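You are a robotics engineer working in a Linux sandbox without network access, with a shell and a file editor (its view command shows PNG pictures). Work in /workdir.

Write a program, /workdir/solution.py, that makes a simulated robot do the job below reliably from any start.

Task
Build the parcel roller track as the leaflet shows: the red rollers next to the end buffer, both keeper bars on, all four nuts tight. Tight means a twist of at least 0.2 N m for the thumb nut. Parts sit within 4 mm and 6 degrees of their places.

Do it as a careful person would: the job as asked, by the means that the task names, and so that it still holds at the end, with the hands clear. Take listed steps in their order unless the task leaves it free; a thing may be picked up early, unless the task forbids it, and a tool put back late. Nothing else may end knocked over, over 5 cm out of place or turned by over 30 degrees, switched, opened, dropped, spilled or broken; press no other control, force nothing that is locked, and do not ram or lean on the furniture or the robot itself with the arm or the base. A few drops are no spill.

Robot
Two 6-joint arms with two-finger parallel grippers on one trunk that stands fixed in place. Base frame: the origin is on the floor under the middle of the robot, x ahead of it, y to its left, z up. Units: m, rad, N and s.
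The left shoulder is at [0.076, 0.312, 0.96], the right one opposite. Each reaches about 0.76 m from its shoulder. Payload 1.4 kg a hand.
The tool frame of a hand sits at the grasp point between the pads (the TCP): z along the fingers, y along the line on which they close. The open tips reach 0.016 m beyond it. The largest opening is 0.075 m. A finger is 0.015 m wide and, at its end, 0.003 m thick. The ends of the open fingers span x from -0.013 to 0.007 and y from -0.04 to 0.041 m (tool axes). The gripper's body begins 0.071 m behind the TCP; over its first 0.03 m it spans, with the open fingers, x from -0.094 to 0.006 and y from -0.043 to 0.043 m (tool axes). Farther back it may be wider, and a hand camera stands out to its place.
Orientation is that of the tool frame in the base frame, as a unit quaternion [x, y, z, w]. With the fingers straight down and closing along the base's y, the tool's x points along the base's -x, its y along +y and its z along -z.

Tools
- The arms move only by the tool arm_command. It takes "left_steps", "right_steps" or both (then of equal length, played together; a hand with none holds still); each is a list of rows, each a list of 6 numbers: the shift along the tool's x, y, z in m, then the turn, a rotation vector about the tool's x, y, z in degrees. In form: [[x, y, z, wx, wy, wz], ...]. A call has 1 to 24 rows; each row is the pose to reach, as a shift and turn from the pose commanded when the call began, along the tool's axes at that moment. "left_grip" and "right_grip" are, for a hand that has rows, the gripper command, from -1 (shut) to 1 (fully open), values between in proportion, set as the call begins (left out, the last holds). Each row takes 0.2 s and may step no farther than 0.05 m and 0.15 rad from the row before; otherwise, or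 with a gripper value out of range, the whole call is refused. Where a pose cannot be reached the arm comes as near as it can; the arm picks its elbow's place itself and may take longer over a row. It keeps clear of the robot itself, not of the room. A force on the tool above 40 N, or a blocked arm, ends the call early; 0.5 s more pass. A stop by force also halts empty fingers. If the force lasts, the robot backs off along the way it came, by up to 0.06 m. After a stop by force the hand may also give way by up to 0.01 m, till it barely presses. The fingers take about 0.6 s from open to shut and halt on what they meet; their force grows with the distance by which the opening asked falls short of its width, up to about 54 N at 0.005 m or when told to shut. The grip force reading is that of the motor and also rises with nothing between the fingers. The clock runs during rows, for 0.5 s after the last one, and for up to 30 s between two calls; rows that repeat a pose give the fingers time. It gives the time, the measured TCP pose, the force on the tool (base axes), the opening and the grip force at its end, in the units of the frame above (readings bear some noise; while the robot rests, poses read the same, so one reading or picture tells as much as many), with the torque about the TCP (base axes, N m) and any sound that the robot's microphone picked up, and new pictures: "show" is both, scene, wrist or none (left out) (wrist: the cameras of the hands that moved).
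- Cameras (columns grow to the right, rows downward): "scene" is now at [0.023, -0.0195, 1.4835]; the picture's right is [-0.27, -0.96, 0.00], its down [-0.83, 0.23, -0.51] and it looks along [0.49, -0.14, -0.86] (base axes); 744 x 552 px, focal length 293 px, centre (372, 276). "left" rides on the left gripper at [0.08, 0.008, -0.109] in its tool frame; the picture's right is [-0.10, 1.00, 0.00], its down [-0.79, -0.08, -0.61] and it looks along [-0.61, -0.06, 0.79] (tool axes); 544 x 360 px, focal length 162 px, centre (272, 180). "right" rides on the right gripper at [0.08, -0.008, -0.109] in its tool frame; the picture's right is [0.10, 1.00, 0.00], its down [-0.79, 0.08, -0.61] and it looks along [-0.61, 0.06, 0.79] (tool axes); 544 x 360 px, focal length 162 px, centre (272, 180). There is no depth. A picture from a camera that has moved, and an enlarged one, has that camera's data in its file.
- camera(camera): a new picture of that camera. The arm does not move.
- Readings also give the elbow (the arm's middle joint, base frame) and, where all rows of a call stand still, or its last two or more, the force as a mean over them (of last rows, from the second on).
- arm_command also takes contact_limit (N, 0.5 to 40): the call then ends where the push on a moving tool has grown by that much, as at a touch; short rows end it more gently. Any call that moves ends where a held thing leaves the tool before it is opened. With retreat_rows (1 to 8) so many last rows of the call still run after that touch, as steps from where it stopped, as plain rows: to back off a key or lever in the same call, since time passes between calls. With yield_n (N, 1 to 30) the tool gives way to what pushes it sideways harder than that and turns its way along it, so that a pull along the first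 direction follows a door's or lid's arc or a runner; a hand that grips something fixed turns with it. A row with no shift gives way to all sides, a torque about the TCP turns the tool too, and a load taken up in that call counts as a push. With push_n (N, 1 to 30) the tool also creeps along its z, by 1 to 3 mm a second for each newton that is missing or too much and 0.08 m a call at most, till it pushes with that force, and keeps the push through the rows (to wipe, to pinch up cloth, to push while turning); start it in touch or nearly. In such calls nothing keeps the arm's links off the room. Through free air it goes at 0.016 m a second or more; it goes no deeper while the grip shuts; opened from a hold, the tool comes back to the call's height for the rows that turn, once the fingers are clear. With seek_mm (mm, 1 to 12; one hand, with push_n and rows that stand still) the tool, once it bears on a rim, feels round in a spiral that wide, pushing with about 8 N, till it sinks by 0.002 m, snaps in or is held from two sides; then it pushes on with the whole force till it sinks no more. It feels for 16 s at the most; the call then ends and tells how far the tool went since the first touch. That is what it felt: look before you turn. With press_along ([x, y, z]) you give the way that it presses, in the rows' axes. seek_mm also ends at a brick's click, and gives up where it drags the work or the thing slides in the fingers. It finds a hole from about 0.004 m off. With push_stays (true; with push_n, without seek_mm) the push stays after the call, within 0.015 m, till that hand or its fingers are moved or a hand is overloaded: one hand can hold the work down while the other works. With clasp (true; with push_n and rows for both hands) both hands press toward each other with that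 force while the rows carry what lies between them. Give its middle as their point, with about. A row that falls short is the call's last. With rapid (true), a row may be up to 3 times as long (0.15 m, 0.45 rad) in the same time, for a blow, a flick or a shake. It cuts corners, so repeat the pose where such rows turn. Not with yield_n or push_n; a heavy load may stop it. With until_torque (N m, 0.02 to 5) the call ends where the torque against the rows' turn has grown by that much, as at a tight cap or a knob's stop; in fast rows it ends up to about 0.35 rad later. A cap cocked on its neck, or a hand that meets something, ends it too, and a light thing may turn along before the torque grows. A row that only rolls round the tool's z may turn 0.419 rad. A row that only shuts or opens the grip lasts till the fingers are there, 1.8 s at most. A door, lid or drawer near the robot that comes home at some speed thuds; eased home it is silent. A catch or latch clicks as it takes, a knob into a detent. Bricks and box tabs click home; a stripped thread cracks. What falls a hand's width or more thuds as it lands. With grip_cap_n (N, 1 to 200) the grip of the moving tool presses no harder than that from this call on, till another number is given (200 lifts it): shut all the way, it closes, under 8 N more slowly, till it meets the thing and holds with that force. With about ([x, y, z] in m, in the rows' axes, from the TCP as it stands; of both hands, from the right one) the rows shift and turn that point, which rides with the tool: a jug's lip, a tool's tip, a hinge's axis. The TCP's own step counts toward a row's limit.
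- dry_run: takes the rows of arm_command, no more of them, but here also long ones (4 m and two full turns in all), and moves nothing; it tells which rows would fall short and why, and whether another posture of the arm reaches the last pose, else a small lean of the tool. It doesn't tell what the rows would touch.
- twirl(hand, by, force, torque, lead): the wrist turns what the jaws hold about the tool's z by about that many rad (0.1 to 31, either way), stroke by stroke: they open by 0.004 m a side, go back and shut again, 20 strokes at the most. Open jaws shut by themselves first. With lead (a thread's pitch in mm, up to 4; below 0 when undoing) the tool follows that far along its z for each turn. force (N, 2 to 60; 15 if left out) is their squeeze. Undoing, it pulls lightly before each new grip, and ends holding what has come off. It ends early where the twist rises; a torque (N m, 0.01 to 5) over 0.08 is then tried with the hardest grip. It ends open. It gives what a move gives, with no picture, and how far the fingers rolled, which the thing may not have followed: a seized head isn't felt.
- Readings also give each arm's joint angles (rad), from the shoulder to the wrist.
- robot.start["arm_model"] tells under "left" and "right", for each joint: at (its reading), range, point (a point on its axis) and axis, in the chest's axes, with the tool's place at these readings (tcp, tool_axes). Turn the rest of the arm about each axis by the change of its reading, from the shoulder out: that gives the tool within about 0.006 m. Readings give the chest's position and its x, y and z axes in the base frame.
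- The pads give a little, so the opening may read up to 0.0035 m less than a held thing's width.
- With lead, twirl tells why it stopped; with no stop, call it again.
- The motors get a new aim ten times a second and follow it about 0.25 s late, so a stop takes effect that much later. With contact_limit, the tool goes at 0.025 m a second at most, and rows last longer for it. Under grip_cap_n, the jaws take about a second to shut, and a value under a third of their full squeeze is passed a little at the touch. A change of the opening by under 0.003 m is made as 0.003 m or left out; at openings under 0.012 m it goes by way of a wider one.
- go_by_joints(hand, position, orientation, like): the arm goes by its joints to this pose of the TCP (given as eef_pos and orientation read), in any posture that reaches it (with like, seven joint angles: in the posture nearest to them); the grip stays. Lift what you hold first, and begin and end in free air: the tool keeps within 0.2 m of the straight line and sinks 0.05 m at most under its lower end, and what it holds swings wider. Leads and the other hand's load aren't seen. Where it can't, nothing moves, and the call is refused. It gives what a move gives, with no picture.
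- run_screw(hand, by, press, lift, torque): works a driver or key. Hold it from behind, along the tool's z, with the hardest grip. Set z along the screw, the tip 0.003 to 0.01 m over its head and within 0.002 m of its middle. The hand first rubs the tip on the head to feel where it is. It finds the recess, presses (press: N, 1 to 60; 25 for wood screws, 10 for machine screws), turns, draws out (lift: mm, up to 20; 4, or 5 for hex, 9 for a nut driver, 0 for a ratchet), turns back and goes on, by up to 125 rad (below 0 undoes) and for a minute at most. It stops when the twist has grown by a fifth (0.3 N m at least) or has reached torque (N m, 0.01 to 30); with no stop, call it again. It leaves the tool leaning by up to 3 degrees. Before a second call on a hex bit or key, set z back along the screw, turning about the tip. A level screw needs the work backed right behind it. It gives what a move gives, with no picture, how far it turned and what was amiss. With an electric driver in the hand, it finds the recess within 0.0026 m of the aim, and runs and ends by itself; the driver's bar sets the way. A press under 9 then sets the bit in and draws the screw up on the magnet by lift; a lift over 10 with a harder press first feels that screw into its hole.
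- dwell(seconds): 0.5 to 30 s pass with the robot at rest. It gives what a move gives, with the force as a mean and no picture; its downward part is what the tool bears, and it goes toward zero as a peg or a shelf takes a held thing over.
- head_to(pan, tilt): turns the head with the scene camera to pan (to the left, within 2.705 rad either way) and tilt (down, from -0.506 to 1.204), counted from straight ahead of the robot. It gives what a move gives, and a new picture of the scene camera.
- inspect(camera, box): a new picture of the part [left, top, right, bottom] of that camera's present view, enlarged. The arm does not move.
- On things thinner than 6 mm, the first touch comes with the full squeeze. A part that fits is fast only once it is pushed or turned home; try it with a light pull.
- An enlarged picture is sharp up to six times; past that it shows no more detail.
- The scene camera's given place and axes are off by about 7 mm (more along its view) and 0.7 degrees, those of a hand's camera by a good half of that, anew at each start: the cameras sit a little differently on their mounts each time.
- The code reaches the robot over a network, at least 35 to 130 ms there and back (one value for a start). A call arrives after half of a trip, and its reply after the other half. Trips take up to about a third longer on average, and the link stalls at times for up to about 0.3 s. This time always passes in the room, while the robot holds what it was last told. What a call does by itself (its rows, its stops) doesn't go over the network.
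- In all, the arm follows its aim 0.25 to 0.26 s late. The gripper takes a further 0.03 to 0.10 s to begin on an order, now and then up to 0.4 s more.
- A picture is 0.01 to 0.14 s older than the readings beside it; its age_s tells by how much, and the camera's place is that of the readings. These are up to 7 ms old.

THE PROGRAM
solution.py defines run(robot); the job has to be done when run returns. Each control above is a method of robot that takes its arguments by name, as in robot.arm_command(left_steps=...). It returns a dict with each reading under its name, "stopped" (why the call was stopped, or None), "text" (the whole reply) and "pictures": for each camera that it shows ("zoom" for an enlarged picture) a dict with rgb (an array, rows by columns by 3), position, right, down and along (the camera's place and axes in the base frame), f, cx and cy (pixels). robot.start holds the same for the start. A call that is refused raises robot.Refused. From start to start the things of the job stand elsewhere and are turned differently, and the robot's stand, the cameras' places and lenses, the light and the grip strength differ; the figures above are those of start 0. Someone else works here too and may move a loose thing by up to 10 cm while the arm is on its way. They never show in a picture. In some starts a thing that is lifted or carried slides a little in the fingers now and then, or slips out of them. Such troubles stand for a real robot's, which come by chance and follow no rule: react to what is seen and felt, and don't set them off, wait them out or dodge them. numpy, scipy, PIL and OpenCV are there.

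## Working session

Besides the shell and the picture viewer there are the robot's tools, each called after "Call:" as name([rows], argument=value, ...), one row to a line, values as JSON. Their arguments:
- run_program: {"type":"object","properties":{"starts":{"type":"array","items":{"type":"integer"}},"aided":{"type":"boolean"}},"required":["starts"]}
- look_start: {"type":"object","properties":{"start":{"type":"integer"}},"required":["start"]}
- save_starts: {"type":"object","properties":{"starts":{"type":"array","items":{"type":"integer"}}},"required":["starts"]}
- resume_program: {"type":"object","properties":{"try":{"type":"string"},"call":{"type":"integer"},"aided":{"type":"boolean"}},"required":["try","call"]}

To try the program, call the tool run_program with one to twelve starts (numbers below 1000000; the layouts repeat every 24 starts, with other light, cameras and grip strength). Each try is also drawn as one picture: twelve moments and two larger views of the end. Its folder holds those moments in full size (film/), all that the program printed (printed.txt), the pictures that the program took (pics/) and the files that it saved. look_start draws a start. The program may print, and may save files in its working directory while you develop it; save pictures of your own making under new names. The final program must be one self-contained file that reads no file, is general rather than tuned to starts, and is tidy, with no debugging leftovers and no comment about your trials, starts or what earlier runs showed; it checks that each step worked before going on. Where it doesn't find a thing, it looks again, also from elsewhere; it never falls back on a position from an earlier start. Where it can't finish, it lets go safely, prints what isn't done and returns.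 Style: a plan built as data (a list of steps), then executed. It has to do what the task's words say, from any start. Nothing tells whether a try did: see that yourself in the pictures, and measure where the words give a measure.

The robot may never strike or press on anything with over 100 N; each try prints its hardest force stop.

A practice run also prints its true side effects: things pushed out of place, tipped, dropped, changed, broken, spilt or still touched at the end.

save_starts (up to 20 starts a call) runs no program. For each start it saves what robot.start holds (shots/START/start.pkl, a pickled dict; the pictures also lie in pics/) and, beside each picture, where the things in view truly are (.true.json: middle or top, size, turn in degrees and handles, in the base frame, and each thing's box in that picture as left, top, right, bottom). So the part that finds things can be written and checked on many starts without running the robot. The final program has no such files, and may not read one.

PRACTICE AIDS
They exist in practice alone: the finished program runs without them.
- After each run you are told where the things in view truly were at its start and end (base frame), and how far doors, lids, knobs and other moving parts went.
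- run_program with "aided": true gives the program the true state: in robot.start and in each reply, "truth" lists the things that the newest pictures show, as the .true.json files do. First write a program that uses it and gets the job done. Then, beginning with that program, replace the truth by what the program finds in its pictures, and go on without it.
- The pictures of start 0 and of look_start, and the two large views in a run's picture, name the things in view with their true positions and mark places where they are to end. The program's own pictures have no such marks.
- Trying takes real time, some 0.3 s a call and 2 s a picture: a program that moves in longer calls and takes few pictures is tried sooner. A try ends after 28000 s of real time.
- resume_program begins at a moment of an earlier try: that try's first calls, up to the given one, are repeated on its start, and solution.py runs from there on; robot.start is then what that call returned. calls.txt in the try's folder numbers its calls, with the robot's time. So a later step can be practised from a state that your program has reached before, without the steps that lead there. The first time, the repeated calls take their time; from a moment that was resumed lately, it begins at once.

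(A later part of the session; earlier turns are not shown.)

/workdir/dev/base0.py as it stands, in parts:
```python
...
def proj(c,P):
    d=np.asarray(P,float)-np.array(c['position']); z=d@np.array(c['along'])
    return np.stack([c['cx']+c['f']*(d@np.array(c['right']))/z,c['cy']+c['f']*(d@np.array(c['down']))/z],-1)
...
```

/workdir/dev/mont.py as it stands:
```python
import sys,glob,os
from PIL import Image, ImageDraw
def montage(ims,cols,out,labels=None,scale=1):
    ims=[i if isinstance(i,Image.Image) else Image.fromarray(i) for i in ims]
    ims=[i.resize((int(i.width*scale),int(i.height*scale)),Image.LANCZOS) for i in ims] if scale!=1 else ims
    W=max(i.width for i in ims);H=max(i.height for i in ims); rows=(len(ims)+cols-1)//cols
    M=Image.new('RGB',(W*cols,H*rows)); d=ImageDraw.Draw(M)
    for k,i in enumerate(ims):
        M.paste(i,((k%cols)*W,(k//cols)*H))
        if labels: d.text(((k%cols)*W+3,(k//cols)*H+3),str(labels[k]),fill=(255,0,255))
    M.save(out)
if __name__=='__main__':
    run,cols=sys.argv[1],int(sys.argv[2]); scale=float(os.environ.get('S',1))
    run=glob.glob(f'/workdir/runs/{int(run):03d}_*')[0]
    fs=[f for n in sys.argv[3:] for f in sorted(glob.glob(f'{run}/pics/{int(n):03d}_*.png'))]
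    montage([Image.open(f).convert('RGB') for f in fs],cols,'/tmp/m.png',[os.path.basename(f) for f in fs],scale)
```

View /tmp/m.png

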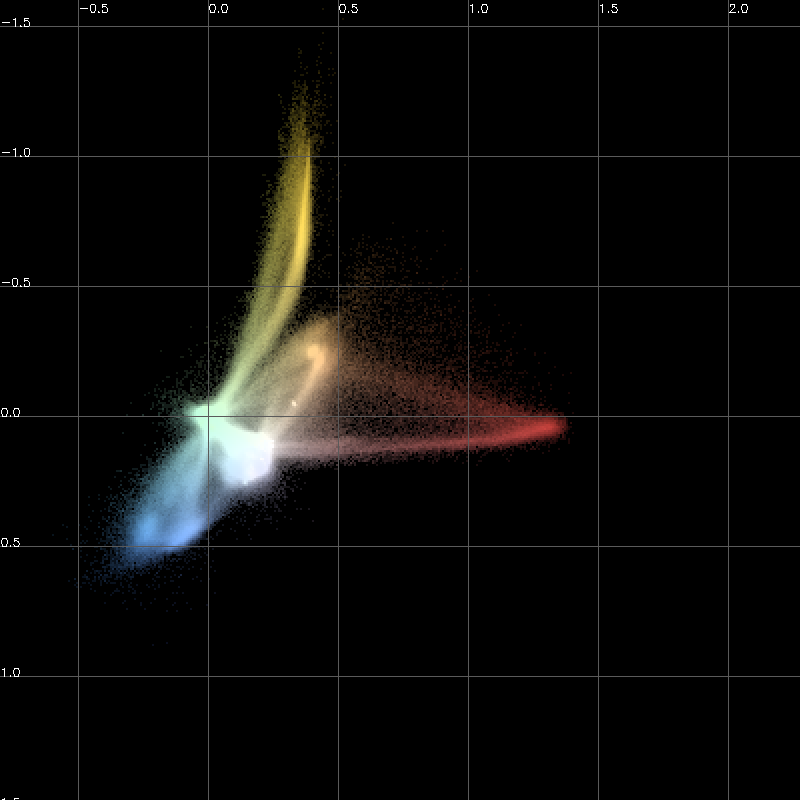

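```bash
cd /workdir/dev; cat > p1_geom.py <<'EOF'
import cv2
import numpy as np
from scipy.spatial.transform import Rotation

MM = 0.001
DEG = np.pi / 180
EX, EY, EZ = np.eye(3)
HANDS = ("left", "right")


# ---------------------------------------------------------------- rigid motions (4 x 4 matrices)

def unit(v):
    v = np.asarray(v, float)
    return v / np.maximum(np.linalg.norm(v, axis=-1, keepdims=True), 1e-12)


def turn(rotvec):
    return Rotation.from_rotvec(rotvec).as_matrix()


def turn_of(R):
    return Rotation.from_matrix(R[:3, :3]).as_rotvec()


def pose(p=(0, 0, 0), R=np.eye(3)):
    T = np.eye(4)
    T[:3, :3], T[:3, 3] = R[:3, :3], p
    return T


def flat_pose(p, yaw):
    return pose(p, turn(EZ * yaw))


def inv(T):
    return pose(-T[:3, :3].T @ T[:3, 3], T[:3, :3].T)


def apply(T, points):
    return np.asarray(points, float) @ T[:3, :3].T + T[:3, 3]


def shifted(T, shift):
    return pose(T[:3, 3] + shift, T)


def nudged(T, step):
    """T shifted by step[:3] and turned about its own origin by step[3:], both in the outer axes."""
    return pose(T[:3, 3] + step[:3], turn(step[3:]) @ T[:3, :3])


def gap(A, B):
    """The step that takes pose A to pose B."""
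    return np.r_[B[:3, 3] - A[:3, 3], turn_of(B[:3, :3] @ A[:3, :3].T)]


def yaw_of(T):
    return np.arctan2(T[1, 0], T[0, 0])


def wrap(angle, period=2 * np.pi):
    return (angle + period / 2) % period - period / 2


def length(v):
    return float(np.linalg.norm(v))

EOF
cat > p2_shape.py <<'EOF'

# ---------------------------------------------------------------- shapes

TABLE, BLUE, YELLOW, WOOD, RED, STEEL, BLACK, HOLE, HAND = range(9)


class Shape:
    """A rigid thing made of convex blocks and round pieces, with points along its edges (sizes given in mm)."""

    SPACING = 1.5 * MM
    FACES = 10

    def __init__(self):
        self.planes, self.block_colours, self.rounds, self.holes = [], [], [], []
        self.points, self.tangents, self.corners = [], [], []

    def line(self, a, b):
        n = max(1, int(length(b - a) / self.SPACING))
        self.points.append(a + np.outer((np.arange(n) + 0.5) / n, b - a))
        self.tangents.append(np.tile(unit(b - a), (n, 1)))

    def circle(self, centre, axis, radius):
        e1 = unit(np.cross(axis, EX if abs(axis[0]) < 0.9 else EY))
        e2 = np.cross(axis, e1)
        a = np.linspace(0, 2 * np.pi, max(24, int(radius * 2 * np.pi / MM)), endpoint=False)[:, None]
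        self.points.append(centre + radius * (np.cos(a) * e1 + np.sin(a) * e2))
        self.tangents.append(np.cos(a) * e2 - np.sin(a) * e1)

    def block(self, colour, near, far, edges_above=-np.inf):
        """The convex body between two matching polygons; edges that lie wholly below edges_above are not used."""
        near, far = np.array(near, float) * MM, np.array(far, float) * MM
        n, middle = len(near), (near.mean(0) + far.mean(0)) / 2
        faces = [near[:3], far[:3]] + [np.array([near[i], near[(i + 1) % n], far[i]]) for i in range(n)]
        planes = []
        for a, b, c in faces:
            normal = unit(np.cross(b - a, c - a))
            normal *= np.sign(normal @ (a - middle))
            planes.append(np.r_[normal, normal @ a])
        self.planes.append(planes + planes[:1] * (self.FACES - len(planes)))
        self.block_colours.append(colour)
        self.corners += [near, far]
        for i in range(n):
            for a, b in ((near[i], near[i - 1]), (far[i], far[i - 1]), (near[i], far[i])):
                if max(a[2], b[2]) > edges_above * MM:
                    self.line(a, b)

    def wall(self, colour, outline, y, edges_above=-np.inf):
        """An outline in x and z, drawn out from y[0] to y[1]."""
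        self.block(colour, *([(x, side, z) for x, z in outline] for side in y), edges_above)

    def box(self, colour, x, y, z, edges_above=-np.inf):
        self.wall(colour, [(x[0], z[0]), (x[1], z[0]), (x[1], z[1]), (x[0], z[1])], y, edges_above)

    def round(self, colour, a, b, radius, end_radius=None, rims=(True, True)):
        a, b = np.array(a, float) * MM, np.array(b, float) * MM
        radii = radius * MM, (end_radius or radius) * MM
        self.rounds.append((a, b, *radii, colour))
        self.corners += [np.array([p + s * max(radii) for p in (a, b) for s in (-1, 1)])]
        for centre, r, wanted in zip((a, b), radii, rims):
            if wanted:
                self.circle(centre, unit(b - a), r)

    def hole(self, centre, radius):
        """The mouth of a hole along z."""
        self.holes.append((np.array(centre, float) * MM, radius * MM))
        self.circle(self.holes[-1][0], EZ, radius * MM)

    def done(self):
        self.planes = np.array(self.planes).reshape(-1, self.FACES, 4)
        self.block_colours = np.array(self.block_colours, int)
        self.points, self.tangents = np.vstack(self.points), np.vstack(self.tangents)
        corners = np.vstack(self.corners)
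        self.low, self.high = corners.min(0), corners.max(0)
        return self

    def edges(self, eye):
        """Points and tangents of all edges, with the outlines of the round pieces as seen from eye."""
        points, tangents = [self.points], [self.tangents]
        for a, b, r0, r1, _ in self.rounds:
            axis = unit(b - a)
            out = eye - a - axis * ((eye - a) @ axis)
            along = (eye - a) @ axis / length(b - a)
            cos = (r0 + (r1 - r0) * along) / max(length(out), 1e-9)
            n = int(length(b - a) / self.SPACING)
            if abs(cos) < 1 and n:
                for side in (-1, 1):
                    radial = unit(out) * cos + side * np.cross(axis, unit(out)) * np.sqrt(1 - cos ** 2)
                    p, q = a + r0 * radial, b + r1 * radial
                    points.append(p + np.outer((np.arange(n) + 0.5) / n, q - p))
                    tangents.append(np.tile(unit(q - p), (n, 1)))
        return np.vstack(points), np.vstack(tangents)

    def cast(self, eye, rays):
        """Where the rays from eye first meet the shape: distance, colour and normal."""
        depth, colour, normal = np.full(len(rays), np.inf), np.zeros(len(rays), int), np.zeros((len(rays), 3))
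        safe = np.where(np.abs(rays) < 1e-9, 1e-9, rays)
        t0, t1 = (self.low - eye) / safe, (self.high - eye) / safe
        near = np.flatnonzero(np.maximum(np.minimum(t0, t1).max(1), 0) <= np.maximum(t0, t1).min(1) + 1e-6)
        if not len(near):
            return depth, colour, normal
        d, rows = rays[near], np.arange(len(near))

        def keep(t, c, n):
            better = t < depth[near]
            i = near[better]
            depth[i], colour[i], normal[i] = t[better], np.broadcast_to(c, t.shape)[better], n[better]

        if len(self.planes):
            normals = self.planes[..., :3].transpose(1, 0, 2)
            room = (self.planes[..., 3] - self.planes[..., :3] @ eye).T[:, None, :].astype(np.float32)
            speed = (d @ normals.transpose(0, 2, 1)).astype(np.float32)
            t = room / np.where(np.abs(speed) < 1e-9, 1e-9, speed)
            entries = np.where(speed <= -1e-9, t, -np.inf)
            enter, leave = entries.max(0), np.where(speed > -1e-9, t, np.inf).min(0)
            enter = np.where((enter < leave) & (enter > 0), enter, np.inf)
            block = enter.argmin(1)
            keep(enter[rows, block], self.block_colours[block], normals[entries[:, rows, block].argmax(0), block])
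        for a, b, r0, r1, c in self.rounds:
            axis, size, o = unit(b - a), length(b - a), eye - a
            slope, oa, da = (r1 - r0) / size, o @ axis, d @ axis
            oc, dc, r = o - oa * axis, d - np.outer(da, axis), r0 + slope * oa
            qa, qb, qc = (dc ** 2).sum(1) - (slope * da) ** 2, dc @ oc - r * slope * da, oc @ oc - r ** 2
            disc = qb ** 2 - qa * qc
            t = (-qb - np.sqrt(np.maximum(disc, 0))) / np.where(np.abs(qa) < 1e-12, 1e-12, qa)
            h = oa + t * da
            keep(np.where((disc > 0) & (t > 0) & (h >= 0) & (h <= size), t, np.inf), c,
                 unit(unit(oc + t[:, None] * dc) - slope * axis))
            if not 0 <= oa <= size:
                level, radius, facing = (0, r0, -axis) if oa < 0 else (size, r1, axis)
                t = (level - oa) / np.where(np.abs(da) < 1e-9, 1e-9, da)
                inside = np.linalg.norm(oc + t[:, None] * dc, axis=1) < radius
                keep(np.where(inside & (t > 0), t, np.inf), c, np.tile(facing, (len(d), 1)))
        hit = near[np.isfinite(depth[near])]
        for centre, radius in self.holes:
            spot = eye + rays[hit] * depth[hit, None] - centre
            colour[hit[(np.hypot(spot[:, 0], spot[:, 1]) < radius) & (np.abs(spot[:, 2]) < 0.2 * MM)]] = HOLE
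        return depth, colour, normal

    def comb(self, colour, x, y, z, slots, slot_width, slot_floor, bevel):
        """A rail along x with bevelled slots across its top."""
        self.box(colour, x, y, (z[0], slot_floor), z[0])
        ends = [x[0]] + [s + side * slot_width / 2 for s in slots for side in (-1, 1)] + [x[1]]
        for a, b in zip(ends[::2], ends[1::2]):
            rise = [(b, z[1])] if b == x[1] else [(b, z[1] - bevel[1]), (b - bevel[0], z[1])]
            fall = [(a, z[1])] if a == x[0] else [(a + bevel[0], z[1]), (a, z[1] - bevel[1])]
            self.wall(colour, [(a, slot_floor), (b, slot_floor)] + rise + fall, y, slot_floor)

EOF
cat > p4_see.py <<'EOF'

# ---------------------------------------------------------------- pictures and the fit of shapes to them

class Thing:
    """A shape at a pose T. doubt: how far it may be from there (shifts and turns, along its own axes)."""

    def __init__(self, kind, shape, T, doubt=None):
        self.kind, self.shape, self.T, self.doubt = kind, shape, T, doubt
        self.seen, self.sought, self.spread = 0, 0, None

    @property
    def p(self):
        return self.T[:3, 3]

    @property
    def share(self):
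        """The share of its visible edges that the last fit found where they should be."""
        return self.seen / max(self.sought, 1)


def table_colour(rgb):
    x = rgb[::3, ::3].reshape(-1, 3).astype(float) + 1
    green = (x[:, 1] > 1.12 * x[:, 0]) & (x[:, 1] > 1.04 * x[:, 2]) & (x[:, 1] < 1.35 * x[:, 2]) & (x[:, 1] > 50)
    return np.median(x[green], 0) if green.mean() > 0.02 else None


def likeness(rgb, green):
    """For each colour in the last axis: how much it looks like TABLE, BLUE, ... (0 to 1), judged against the table."""
    def over(x, edge, width):
        return np.clip((x - edge) / width + 0.5, 0, 1)

    log = np.log((rgb + 4) / (green + 4))
    a, b, light = log[..., 0] - log[..., 1], log[..., 2] - log[..., 1], log.mean(-1)
    blue = over(b - a, 0.3, 0.2)
    red = over(a, 0.72, 0.2)
    yellow = over(-b - a, 0.05, 0.2) * over(-b, 0.3, 0.15)
    wood = over(a - b, 0.3, 0.15) * over(a, 0.22, 0.1) * (1 - yellow) * (1 - red)
    table = over(-np.hypot(a, b), -0.15, 0.1) * over(light, -1.1, 0.3)
    plain = (1 - blue) * (1 - red) * (1 - yellow)
    steel = plain * over(light, -0.8, 0.3) * (1 - 0.7 * table) * (1 - 0.7 * wood)
    black = plain * over(-light, 0.45, 0.25) * (1 - 0.7 * table)
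    return np.stack([table, blue, yellow, wood, red, steel, black, over(-light, 0, 0.4), black], -1)


class Picture:
    def __init__(self, shot, green):
        self.rgb = shot["rgb"][..., :3].astype(np.float32)
        self.f, self.centre = shot["f"], np.array([shot["cx"], shot["cy"]], float)
        self.size = np.array(self.rgb.shape[1::-1])
        self.green = green
        axes = np.array([shot["right"], shot["down"], shot["along"]], float).T
        self.told = pose(shot["position"], Rotation.from_matrix(axes).as_matrix())
        self.blurred = {}

    def project(self, points):
        """Pixels of points that are given in the camera's axes."""
        return self.centre + self.f * points[..., :2] / np.maximum(points[..., 2:], 1e-3)

    def rays(self, pixels):
        pixels = np.asarray(pixels, float)
        return unit(np.concatenate([(pixels - self.centre) / self.f, np.ones_like(pixels[..., :1])], -1))

    def sample(self, pixels, scale):
        if scale not in self.blurred:
            self.blurred[scale] = cv2.GaussianBlur(self.rgb, (0, 0), 0.6 * scale)
        grid = (pixels - 0.5).astype(np.float32)
        return cv2.remap(self.blurred[scale], grid, None, cv2.INTER_LINEAR, borderMode=cv2.BORDER_REPLICATE)


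def cast(placed, rays):
    """First hits of the camera's rays on (shape, pose in the camera's axes) pairs: depth, colour, normal."""
    depth, colour, normal = np.full(len(rays), np.inf), np.full(len(rays), TABLE), np.zeros((len(rays), 3))
    for shape, T in placed:
        t, c, n = shape.cast(inv(T)[:3, 3], rays @ T[:3, :3])
        better = t < depth
        depth[better], colour[better], normal[better] = t[better], c[better], n[better] @ T[:3, :3].T
    return depth, colour, normal


def visible_edges(picture, placed, wanted, up, scale, most=500):
    """Edge points of placed[i], i in wanted, that the picture should show, with the colours on their two sides."""
    owner, local, seen_at, across = [], [], [], []
    for i in wanted:
        shape, T = placed[i]
        points, tangents = shape.edges(inv(T)[:3, 3])
        X = apply(T, points)
        pixels = picture.project(X)
        run = picture.project(X + MM * tangents @ T[:3, :3].T) - pixels
        speed = np.linalg.norm(run, axis=1)
        ok = np.flatnonzero((X[:, 2] > 0.02) & (speed > 0.2 * picture.f * MM / np.maximum(X[:, 2], 0.02))
                            & np.all((pixels > 4 * scale) & (pixels < picture.size - 4 * scale), 1))
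        steps = np.cumsum(np.minimum(speed[ok] * Shape.SPACING / MM, 3 * scale))
        if len(ok):
            ok = ok[np.unique((steps / max(3 * scale, steps[-1] / (3 * most))).astype(int), return_index=True)[1]]
        owner.append(np.full(len(ok), i))
        local.append(points[ok])
        seen_at.append(X[ok])
        across.append(unit(run[ok][:, ::-1] * [1, -1]))
    owner, local, X, across = (np.concatenate(v) for v in (owner, local, seen_at, across))
    ok = cast(placed, unit(X))[0] > np.linalg.norm(X, axis=1) - 0.4 * MM
    owner, local, X, across = owner[ok], local[ok], X[ok], across[ok]
    offsets = np.array([-2.2 * scale, -0.1, 0.1, 2.2 * scale])[:, None, None]
    depth, colour, normal = cast(placed, picture.rays(picture.project(X) + offsets * across).reshape(-1, 3))
    depth, colour, normal = depth.reshape(4, -1), colour.reshape(4, -1), normal.reshape(4, -1, 3)
    rise = (normal[3] - normal[0]) @ up
    plain = (colour[0] == colour[1]) & (colour[2] == colour[3]) & np.all(colour != HAND, 0)
    crease = ((normal[1] * normal[2]).sum(1) < 0.9) & (np.abs(rise) > 0.5) & (colour[0] != STEEL)
    ok = plain & ((colour[0] != colour[3]) | crease)
    sign = np.where(colour[0] == colour[3], np.sign(rise), 0) + (colour[0] == HOLE) - 1 * (colour[3] == HOLE)
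    return owner[ok], local[ok], X[ok], across[ok], colour[0][ok], colour[3][ok], sign[ok]


def find_edges(picture, pixels, across, before, after, sign, scale, reach):
    """Searches across each expected edge for a step between its two colours. Gives pixels and which were found."""
    n = int(np.ceil(reach / scale * 2))
    offsets = np.arange(-n - 6, n + 7) * scale / 2
    line = pixels[:, None] + offsets[:, None] * across[:, None]
    side = (across[:, ::-1] * [1, -1])[:, None] * scale
    profile = sum(picture.sample(line + k * side, scale) for k in (-1, 0, 1)) / 3
    like = likeness(profile, picture.green)
    root = np.sqrt(profile + 4)
    step = root[:, 7:-3] - root[:, 3:-7]
    strength = np.where(sign[:, None] == 0, np.linalg.norm(step, axis=2), step.sum(2) * sign[:, None] / 1.73)
    rows = np.arange(len(pixels))
    gate = like[rows, 1:-11, before] * like[rows, 11:-1, after]
    lower, middle, upper = strength[:, :-2], strength[:, 1:-1], strength[:, 2:]
    peak = (middle >= lower) & (middle > upper) & (middle > 0.3) & (gate > 0.2)
    score = peak * gate * middle / (middle + 1.5) * np.exp(-0.5 * (offsets[6:-6] / (0.7 * reach)) ** 2)
    best = score.argmax(1)
    lower, middle, upper = lower[rows, best], middle[rows, best], upper[rows, best]
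    fine = np.clip((upper - lower) / np.maximum(2 * (2 * middle - lower - upper), 1e-6), -0.5, 0.5)
    return pixels + (offsets[6 + best] + fine * scale / 2)[:, None] * across, score[rows, best] > 0


def fit(pictures, mount, T, doubt, things, carried=(), slack=(0.04, 0.015, 0.006)):
    """Moves the camera's carrier and the things that have a doubt until their edges match the pictures.

    T is the carrier's pose, mount the camera's pose on it, and the carried things are posed in the carrier's axes.
    slack lists how far (rad) each round searches. Gives the carrier's pose; the things are changed in place.
    """
    carrier = Thing("carrier", None, T, doubt)
    everything = list(things) + list(carried)
    free = [t for t in [carrier] + everything if t.doubt is not None]
    column = {id(t): 6 * k for k, t in enumerate(free)}
    prior = [t.T for t in free]
    weight = np.concatenate([np.zeros(0)] + [1 / np.square(t.doubt) for t in free])
    wanted = [i for i, t in enumerate(everything)
              if t.kind != "hand" and (t.doubt is not None or (doubt is not None and i < len(things)))]

    def in_camera():
        view = inv(carrier.T @ mount)
        return [view @ t.T for t in things] + [inv(mount) @ t.T for t in carried]

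    def misses(picture, owner, local, found, across, poses):
        stack = np.array(poses)[owner]
        X = np.einsum("nij,nj->ni", stack[:, :3, :3], local) + stack[:, :3, 3]
        z = np.maximum(X[:, 2], 1e-3)
        pull = np.c_[across, -(across * X[:, :2]).sum(1) / z] * (picture.f / z)[:, None]
        J = np.zeros((len(X), len(weight)))
        for i in np.unique(owner):
            if id(everything[i]) in column:
                k, own = column[id(everything[i])], pull[owner == i] @ poses[i][:3, :3]
                J[owner == i, k:k + 6] = np.c_[own, np.cross(local[owner == i], own)]
        if doubt is not None:
            fixed = owner < len(things)
            own = -pull[fixed] @ mount[:3, :3].T
            J[fixed, :6] = np.c_[own, np.cross(apply(mount, X[fixed]), own)]
        return ((found - picture.project(X)) * across).sum(1), J

    normal = np.diag(weight)
    for angle in slack:
        placed = list(zip((t.shape for t in everything), in_camera()))
        matches, sought = [], np.zeros(len(everything))
        for picture in pictures:
            reach = max(3.0, angle * picture.f)
            scale = 1 if reach < 14 else 2 if reach < 40 else 3
            up = (carrier.T @ mount)[2, :3]
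            owner, local, X, across, before, after, sign = visible_edges(picture, placed, wanted, up, scale)
            if len(owner):
                found, ok = find_edges(picture, picture.project(X), across, before, after, sign, scale, reach)
                sought += np.bincount(owner, minlength=len(everything))
                matches.append((picture, reach, owner[ok], local[ok], found[ok], across[ok]))
        for narrowing in (0.6, 0.4, 0.25, 0.15, 0.1, 0.1):
            normal, poses = np.diag(weight), in_camera()
            drift = np.concatenate([np.zeros(0)] + [np.r_[(inv(t.T) @ P)[:3, 3], turn_of(inv(t.T) @ P)]
                                                    for t, P in zip(free, prior)])
            pull, seen = weight * drift, np.zeros(len(everything))
            for picture, reach, *match in matches:
                miss, J = misses(picture, *match, poses)
                width = max(0.6, narrowing * reach)
                w = 0.1 / width ** 2 / (1 + (miss / width) ** 2) ** 2
                normal += J.T @ (J * w[:, None])
                pull += J.T @ (w * miss)
                seen += np.bincount(match[0][np.abs(miss) < 1.5], minlength=len(everything))
            step = np.linalg.solve(normal, pull) if len(free) else ()
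            for t in free:
                k = column[id(t)]
                t.T = t.T @ pose(step[k:k + 3], turn(step[k + 3:k + 6]))
        for i in wanted:
            everything[i].seen, everything[i].sought = int(seen[i]), int(sought[i])
    spread = np.sqrt(np.diag(np.linalg.inv(normal))) if len(free) else ()
    for t in free:
        t.spread = spread[column[id(t)]:column[id(t)] + 6]
    carrier.seen, carrier.sought = int(seen[:len(things)].sum()), int(sought[:len(things)].sum())
    return carrier

EOF
cat > models0.py <<'EOF'
from lib import *
D0=dict(f_rail_in=69,f_top=43,f_bot=3,f_slot0=-171,f_pitch=45,f_sw=9.2,f_floor=34.5,f_bx=1.5,f_bz=1.5,f_stud0=-201.5,f_stud1=170.5,f_studv=77,f_studtop=74,f_studr=3,
 f_c0a=-212,f_c0b=-187,f_c1a=-26,f_c1b=-2,f_c2a=189,f_c2b=213,f_ctop=22,f_pinu=201,f_pinv=35,f_pinr=4,f_pintop=50,f_half=214,f_out=85,
 r_tube=60,r_cap=64,r_capr=12,r_axr=4,r_r=14,r_end=82,r_z=24.7,
 k_half=84,k_out=83,k_in=69,k_top=28,k_floor=20.5,k_base=5,k_sw=9.2,k_bx=1.5,k_bz=1.5,
 b_hole=186,b_hr=3.7,b_half=198,b_w=8,b_h=16,e_hole=35,e_hr=4.5,n_r=13,n_z0=4,n_top=18,n_hr=3.2)
def frame_shape(d):
    s=Shape()
    for side in (-1,1):
        y=sorted((side*d['f_rail_in'],side*d['f_out']))
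        s.comb(BLUE,(-d['f_half'],d['f_half']),y,(d['f_bot'],d['f_top']),d['f_slot0']+d['f_pitch']*np.arange(8),d['f_sw'],d['f_floor'],(d['f_bx'],d['f_bz']))
        for u in (d['f_stud0'],d['f_stud1']):
            s.round(STEEL,(u,side*d['f_studv'],d['f_top']),(u,side*d['f_studv'],d['f_studtop']-1),d['f_studr'],rims=(True,False))
            s.round(STEEL,(u,side*d['f_studv'],d['f_studtop']-1),(u,side*d['f_studv'],d['f_studtop']),d['f_studr'],d['f_studr']-0.7,rims=(False,True))
        s.round(STEEL,(d['f_pinu'],side*d['f_pinv'],d['f_ctop']),(d['f_pinu'],side*d['f_pinv'],d['f_pintop']-1),d['f_pinr'],rims=(True,False))
        s.round(STEEL,(d['f_pinu'],side*d['f_pinv'],d['f_pintop']-1),(d['f_pinu'],side*d['f_pinv'],d['f_pintop']),d['f_pinr'],d['f_pinr']-1,rims=(False,True))
    for c in '012': s.box(BLUE,(d[f'f_c{c}a'],d[f'f_c{c}b']),(-d['f_rail_in'],d['f_rail_in']),(d['f_bot'],d['f_ctop']),d['f_bot'])
    return s.done()
def roller_shape(d,col=STEEL):
    s=Shape()
    s.round(col,(0,-d['r_tube'],0),(0,d['r_tube'],0),d['r_r'])
    for k in (-1,1):
        s.round(BLACK,(0,k*d['r_tube'],0),(0,k*d['r_cap'],0),d['r_r'],d['r_capr'],rims=(False,True))
        s.round(STEEL,(0,k*d['r_cap'],0),(0,k*d['r_end'],0),d['r_axr'])
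    return s.done()
def rack_shape(d):
    s=Shape()
    s.box(WOOD,(-d['k_half'],d['k_half']),(-d['k_in'],d['k_in']),(0,d['k_base']),0)
    for side in (-1,1):
        s.comb(WOOD,(-d['k_half'],d['k_half']),sorted((side*d['k_in'],side*d['k_out'])),(0,d['k_top']),45*(np.arange(4)-1.5),d['k_sw'],d['k_floor'],(d['k_bx'],d['k_bz']))
    return s.done()
def bar_shape(d):
    s=Shape(); s.box(YELLOW,(-d['b_half'],d['b_half']),(-d['b_w'],d['b_w']),(-8,d['b_h']-8))
    for k in (-1,1): s.hole((k*d['b_hole'],0,d['b_h']-8),d['b_hr'])
    return s.done()
def buffer_shape(d):
    s=Shape(); s.box(BLACK,(-11,11),(-50,50),(-25,25))
    for k in (-1,1): s.hole((0,k*d['e_hole'],25),d['e_hr'])
    return s.done()
def nut_shape(d):
    s=Shape(); s.round(BLACK,(0,0,d['n_z0']-9),(0,0,d['n_top']-9),d['n_r']); s.hole((0,0,d['n_top']-9),d['n_hr'])
    return s.done()
EOF
cat > lib.py <<'EOF'
import glob as _g, os as _o
for _f in sorted(_g.glob(_o.path.dirname(_o.path.abspath(__file__))+'/p[0-9]*.py')):
    exec(compile(open(_f).read(),_f,'exec'))
np.set_printoptions(precision=4,suppress=True,linewidth=170)
import pickle
def load(n,name='log.pkl'):
    return pickle.load(open(_g.glob(f'/workdir/runs/{n:03d}_*/{name}')[0],'rb'))
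def overlay(picture,mount,T,things,carried=(),mag=2,reach=4):
    ev=list(things)+list(carried); view=inv(T@mount)
    placed=[(t.shape,view@t.T) for t in things]+[(t.shape,inv(mount)@t.T) for t in carried]
    owner,local,X,across,be,af,sg=visible_edges(picture,placed,[i for i,t in enumerate(ev) if t.kind!='hand'],(T@mount)[2,:3],1)
    im=cv2.resize(np.clip((picture.rgb/255)**0.8*255,0,255).astype(np.uint8),None,fx=mag,fy=mag,interpolation=cv2.INTER_CUBIC)
    if len(owner):
        px=picture.project(X); found,ok=find_edges(picture,px,across,be,af,sg,1,reach)
        for p,f,o in zip(px,found,ok):
            c=(255,0,0) if not o else (0,255,0) if length(p-f)<1 else (255,255,0)
            cv2.circle(im,tuple(((p*mag-0.5)*16).astype(int)),14,c,-1,cv2.LINE_AA,4)
            if o and length(p-f)>=1: cv2.line(im,tuple((p*mag).astype(int)),tuple((f*mag).astype(int)),(255,0,255))
    for t,(sh,P) in zip(ev,placed):
        if t.kind=='hand':
            X=apply(P,sh.points[::2]); 
            for p in picture.project(X[X[:,2]>0.02]): cv2.circle(im,tuple(((p*mag-0.5)*16).astype(int)),8,(0,200,255),-1,cv2.LINE_AA,4)
    return im
from mont import montage
EOF
cat > cal1.py <<'EOF'
from models0 import *
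import time
L=load(4); log=L['log']
def things_of(truth,d):
    out=[]
    S={'steel roller':roller_shape(d),'brake roller':roller_shape(d,RED),'keeper bar':bar_shape(d),'end buffer':buffer_shape(d),'thumb nut':nut_shape(d),'track frame':frame_shape(d),'roller rest':rack_shape(d)}
    for t in truth:
        c=np.array(t['centre'],float)
        if t['name'] in('track frame','roller rest'): c[2]=0.74
        if 'roller' in t['name'].split()[-1]: c[2]=0.74+d['r_z']*MM
        out.append(Thing(t['name'],S[t['name']],flat_pose(c,t['yaw']*DEG),None if t['name']=='track frame' else np.array([1e-3,1e-3,1e-6,1e-5,1e-5,1*DEG])))
    return out
truth=L['start']['truth']+[dict(name='roller rest',centre=[0.5,-0.424,0.754],yaw=-60),dict(name='roller rest',centre=[0.5465,0.3075,0.754],yaw=-120)]
if __name__=='__main__':
    sp=[e['reply']['pictures'][k] for e in log[:11] for k in e['reply'].get('pictures',{})]
    green=table_colour(sp[0]['rgb']); pics=[Picture(s,green) for s in sp]
    th=things_of(truth,D0)
    t=time.time()
    c=fit(pics[:2],np.eye(4),pics[0].told,np.r_[[0.01]*3,[1*DEG]*3],th,slack=(0.03,0.01,0.003,0.002))
    print(time.time()-t,gap(pics[0].told,c.T),c.seen,c.sought)
    for t in th: print(t.kind,t.p,yaw_of(t.T)/DEG,t.seen,t.sought)
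    montage([overlay(pics[i],np.eye(4),c.T,th,mag=1,reach=8) for i in (2,3,6,8)],2,'/tmp/m.png')
EOF
python3 cal1.py
```

```text
1.1095924377441406 [-0.0003 -0.0047  0.0093 -0.0051 -0.0066 -0.0001] 3042 3776
steel roller [0.58   0.3661 0.7647] -119.96180332950831 23 53
steel roller [0.5581 0.3273 0.7647] -120.05891599674209 29 54
steel roller [0.513  0.2492 0.7647] -120.14451571984222 50 59
steel roller [ 0.4672 -0.3663  0.7647] -60.0716120525296 66 92
steel roller [ 0.5121 -0.4444  0.7647] -60.025521251873805 38 54
steel roller [ 0.5339 -0.4831  0.7647] -60.00229253457543 19 50
brake roller [0.5351 0.2883 0.7647] -120.05085059085458 40 55
brake roller [ 0.49   -0.4052  0.7647] -59.99937690495004 42 55
keeper bar [ 0.3678 -0.047   0.748 ] -88.75253521954893 667 713
keeper bar [ 0.4174 -0.0555  0.748 ] -90.70451785536176 789 832
end buffer [ 0.6746 -0.0749  0.765 ] -169.67350608101583 252 258
thumb nut [0.3633 0.1909 0.749 ] 155.9999765651579 38 38
thumb nut [0.3622 0.27   0.749 ] 88.00003152727025 31 33
thumb nut [ 0.3483 -0.295   0.749 ] 70.99994903229687 74 75
thumb nut [ 0.3499 -0.393   0.749 ] -158.99999385875634 32 32
track frame [ 0.535 -0.062  0.74 ] -89.99999999999999 685 1105
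roller rest [ 0.5002 -0.424   0.74  ] -60.65713920525011 105 127
roller rest [0.5464 0.3073 0.74  ] -120.07352036765658 62 91
```

View /tmp/m.png

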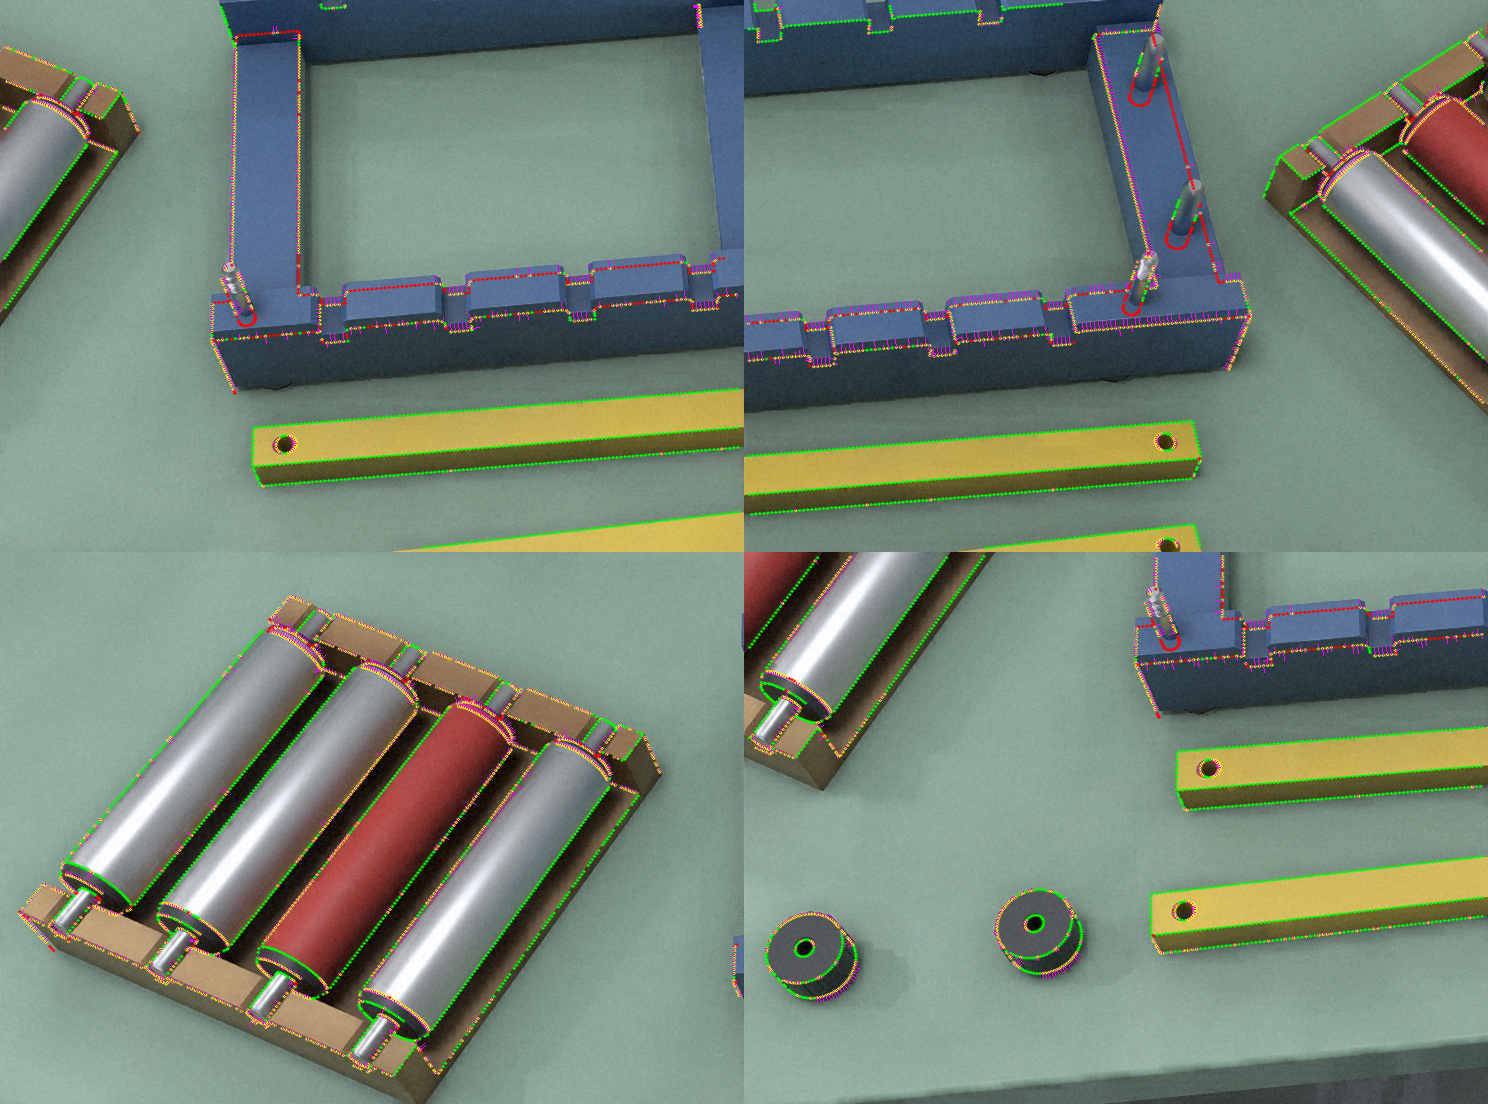

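```bash
cd /workdir/dev; cat > cal2.py <<'EOF'
from cal1 import *
from scipy.spatial import cKDTree
import json
d=dict(D0); d.update(f_top=48,f_floor=39.5,f_ctop=28,f_pintop=55,f_stud0=-202.5,f_stud1=171.5,b_hole=187,f_slot0=-173,n_z0=2,f_bot=4)
d={k:v+0.00137*(i%7+1) for i,(k,v) in enumerate(d.items())}
FIX=['f_bot','b_half','r_end','n_top']
names=[k for k in d if k not in FIX]
sp=[e['reply']['pictures'][k] for e in log[:11] for k in e['reply'].get('pictures',{})]
green=table_colour(sp[0]['rgb']); groups=[[Picture(s,green) for s in sp[1:]]]
wp=[e['reply']['pictures'][k] for e in log[11:] for k in e['reply'].get('pictures',{})]
gw=table_colour(wp[0]['rgb'])
for i in range(0,10,2): groups.append([Picture(s,gw) for s in wp[i:i+2]])
groups.append([Picture(wp[13],gw)])
th=things_of(truth,d); th[17-1].T=flat_pose(th[16].p,-60*DEG)
dou=[t.doubt for t in th]
for t in th: t.doubt=None
cams=[]
for g in groups:
    c=fit(g[:1],np.eye(4),g[0].told,np.r_[[0.01]*3,[4*DEG]*3],th,slack=(0.12,0.08,0.04,0.02,0.01,0.005) if cams else (0.03,0.01,0.003))
    print(gap(g[0].told,c.T)*np.r_[[1000]*3,[57.3]*3],c.seen,c.sought); cams.append(c.T)
def shapes(d):
    return {'steel roller':roller_shape(d),'brake roller':roller_shape(d,RED),'keeper bar':bar_shape(d),'end buffer':buffer_shape(d),'thumb nut':nut_shape(d),'track frame':frame_shape(d),'roller rest':rack_shape(d)}
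pre={'steel roller':'r','brake roller':'r','keeper bar':'b','end buffer':'e','thumb nut':'n','track frame':'f','roller rest':'k'}
for it,reach in enumerate([8,6,5,4,3,3,3]):
    S=shapes(d); dS={k:shapes({**d,k:d[k]+1e-5}) for k in names}
    for t in th:
        t.shape=S[t.kind]
        if pre[t.kind]=='r': t.T[2,3]=0.74+d['r_z']*MM
    nc,nt=len(cams),len(th); N=6*nc+3*nt+len(names); A=np.zeros((N,N)); b=np.zeros(N); allr=[]
    for ci,g in enumerate(groups):
        for pic in g:
            placed=[(t.shape,inv(cams[ci])@t.T) for t in th]
            owner,local,X,across,be,af,sg=visible_edges(pic,placed,range(nt),cams[ci][2,:3],1)
            found,ok=find_edges(pic,pic.project(X),across,be,af,sg,1,reach)
            owner,local,X,across,found=owner[ok],local[ok],X[ok],across[ok],found[ok]
            z=X[:,2]; pull=np.c_[across,-(across*X[:,:2]).sum(1)/z]*(pic.f/z)[:,None]
            r=((found-pic.project(X))*across).sum(1); J=np.zeros((len(r),N))
            J[:,6*ci:6*ci+6]=np.c_[-pull,np.cross(X,-pull)]
            for i in np.unique(owner):
                m=owner==i; own=pull[m]@placed[i][1][:3,:3]; eye=inv(placed[i][1])[:3,3]
                Rw=th[i].T[:3,:3]
                J[m,6*nc+3*i:6*nc+3*i+3]=np.c_[own[:,:2],np.cross(local[m],own)[:,2]]
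                P0=th[i].shape.edges(eye)[0]; idx=cKDTree(P0).query(local[m])[1]
                for j,k in enumerate(names):
                    if k[0]!=pre[th[i].kind]: continue
                    if k=='r_z': J[m,6*nc+3*nt+j]=own[:,2]*MM; continue
                    P1=dS[k][th[i].kind].edges(eye)[0]
                    if len(P1)==len(P0): J[m,6*nc+3*nt+j]=((P1[idx]-P0[idx])/1e-5*own).sum(1)
            wd=max(0.7,reach/4); w=1/(1+(r/wd)**2)**2; A+=J.T@(J*w[:,None]); b+=J.T@(w*r); allr.append(r)
    pr=np.r_[np.full(6*nc,1.0),np.concatenate([[1e14]*3 if t.kind=='track frame' else [1e5,1e5,1e3] for t in th]),np.full(len(names),3.0)]
    C=np.linalg.inv(A+np.diag(pr)); x=C@b
    for ci in range(nc): cams[ci]=cams[ci]@pose(x[6*ci:6*ci+3],turn(x[6*ci+3:6*ci+6]))
    for i,t in enumerate(th): s=x[6*nc+3*i:][:3]; t.T=t.T@flat_pose([s[0],s[1],0],s[2])
    for j,k in enumerate(names): d[k]+=x[6*nc+3*nt+j]
    r=np.concatenate(allr); print(it,len(r),np.median(np.abs(r)))
sd=np.sqrt(np.diag(C))[6*nc+3*nt:]
print({k:(round(float(d[k]),2),round(float(s),2)) for k,s in zip(names,sd)})
for g,c in zip(groups,cams): print(gap(g[0].told,c)*np.r_[[1000]*3,[57.3]*3])
for t in th: print(t.kind,t.p,round(yaw_of(t.T)/DEG,2),end='; ')
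pickle.dump((d,cams,[t.T for t in th]),open('cal2.pkl','wb'))
montage([overlay(groups[0][i],np.eye(4),cams[0],th,mag=1,reach=4) for i in (2,5)]+[overlay(groups[i][1],np.eye(4),cams[i],th,mag=1.36,reach=4) for i in (1,2,3,5)],2,'/tmp/m.png')
EOF
time python3 cal2.py
```

```text
[ 0.3612 -3.6434 12.816  -0.2109 -0.1933 -0.2006] 1810 2232
[-11.0374   1.4058  -1.5499   1.6325  -3.5776  -1.9057] 1033 1948
[-9.4114  2.1511  6.8812  2.6742 -2.1773 -0.9611] 619 1091
[-15.3041  -0.9001   0.6855   1.3832  -4.0165  -1.8095] 778 1367
[-8.1277  7.7488  6.7033  2.7289 -1.2677 -1.091 ] 1096 1680
[-7.0642 -1.3137  1.4448  0.2417 -2.7065 -1.1827] 895 1664
[-7.2889 -1.9749 -0.616   0.5289 -3.1461 -1.2201] 953 1788
0 24768 1.0671469751614684
1 24581 0.5749429910568294
2 24418 0.42574536691960696
3 24170 0.3521612497320068
4 23622 0.30326545475353234
5 24247 0.29679665752710604
6 24507 0.2874682425195923
{'f_rail_in': (67.36, 0.04), 'f_top': (44.37, 0.09), 'f_slot0': (-171.8, 0.06), 'f_pitch': (45.06, 0.01), 'f_sw': (9.19, 0.05), 'f_floor': (35.31, 0.1), 'f_bx': (1.57, 0.14), 'f_bz': (1.94, 0.12), 'f_stud0': (-202.05, 0.1), 'f_stud1': (172.58, 0.09), 'f_studv': (75.63, 0.1), 'f_studtop': (73.15, 0.18), 'f_studr': (2.3, 0.05), 'f_c0a': (-211.46, 0.07), 'f_c0b': (-186.53, 0.06), 'f_c1a': (-23.77, 0.16), 'f_c1b': (-2.01, 0.08), 'f_c2a': (188.51, 0.06), 'f_c2b': (214.13, 0.06), 'f_ctop': (29.25, 0.1), 'f_pinu': (201.45, 0.07), 'f_pinv': (35.09, 0.09), 'f_pinr': (3.99, 0.04), 'f_pintop': (55.1, 0.27), 'f_half': (214.18, 0.06), 'f_out': (83.34, 0.04), 'r_tube': (61.26, 0.02), 'r_cap': (64.64, 0.02), 'r_capr': (12.75, 0.04), 'r_axr': (3.72, 0.03), 'r_r': (14.17, 0.01), 'r_z': (24.12, 0.11), 'k_half': (84.19, 0.05), 'k_out': (83.05, 0.03), 'k_in': (68.99, 0.03), 'k_top': (27.3, 0.12), 'k_floor': (20.16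, 0.32), 'k_base': (5.07, 0.12), 'k_sw': (10.07, 0.09), 'k_bx': (3.58, 0.54), 'k_bz': (0.31, 0.09), 'b_hole': (187.26, 0.06), 'b_hr': (3.45, 0.04), 'b_w': (8.01, 0.01), 'b_h': (15.27, 0.05), 'e_hole': (35.04, 0.06), 'e_hr': (4.54, 0.05), 'n_r': (13.22, 0.04), 'n_z0': (1.47, 0.23), 'n_hr': (2.68, 0.09)}
[-1.8145 -7.0801 10.1624 -0.1806 -0.3653  0.0991]
[-9.4365  1.2257 -2.5513  1.4171 -3.2667 -1.7387]
[-4.8917  0.467   9.4358  2.8508 -0.5488 -0.6958]
[-11.5525  -0.8989  -0.0764   1.1586  -3.2845  -1.6346]
[-9.8256  5.3499  1.1596  2.6641 -2.3833 -0.8335]
[-8.7033 -1.8693  0.4714  0.2597 -3.1242 -1.285 ]
[-8.4796  0.0978 -1.866   0.2261 -3.4011 -1.6567]
steel roller [0.5796 0.3658 0.7641] -119.07; steel roller [0.5577 0.3277 0.7641] -120.08; steel roller [0.5123 0.2495 0.7641] -119.68; steel roller [ 0.4671 -0.3665  0.7641] -60.48; steel roller [ 0.5117 -0.445   0.7641] -60.35; steel roller [ 0.5339 -0.4842  0.7641] -60.34; brake roller [0.5351 0.2887 0.7641] -120.06; brake roller [ 0.4894 -0.4058  0.7641] -60.4; keeper bar [ 0.3668 -0.0475  0.748 ] -88.71; keeper bar [ 0.4165 -0.0557  0.748 ] -90.66; end buffer [ 0.6739 -0.0748  0.765 ] -169.59; thumb nut [0.3615 0.1902 0.749 ] 156.0; thumb nut [0.3608 0.2693 0.749 ] 88.0; thumb nut [ 0.3478 -0.2964  0.749 ] 71.0; thumb nut [ 0.3492 -0.3954  0.749 ] -159.0; track frame [ 0.535 -0.062  0.74 ] -90.0; roller rest [ 0.5001 -0.4245  0.74  ] -60.44; roller rest [0.5461 0.3076 0.74  ] -120.1; 
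real	0m38.763s
user	0m51.726s
sys	0m0.874s
```

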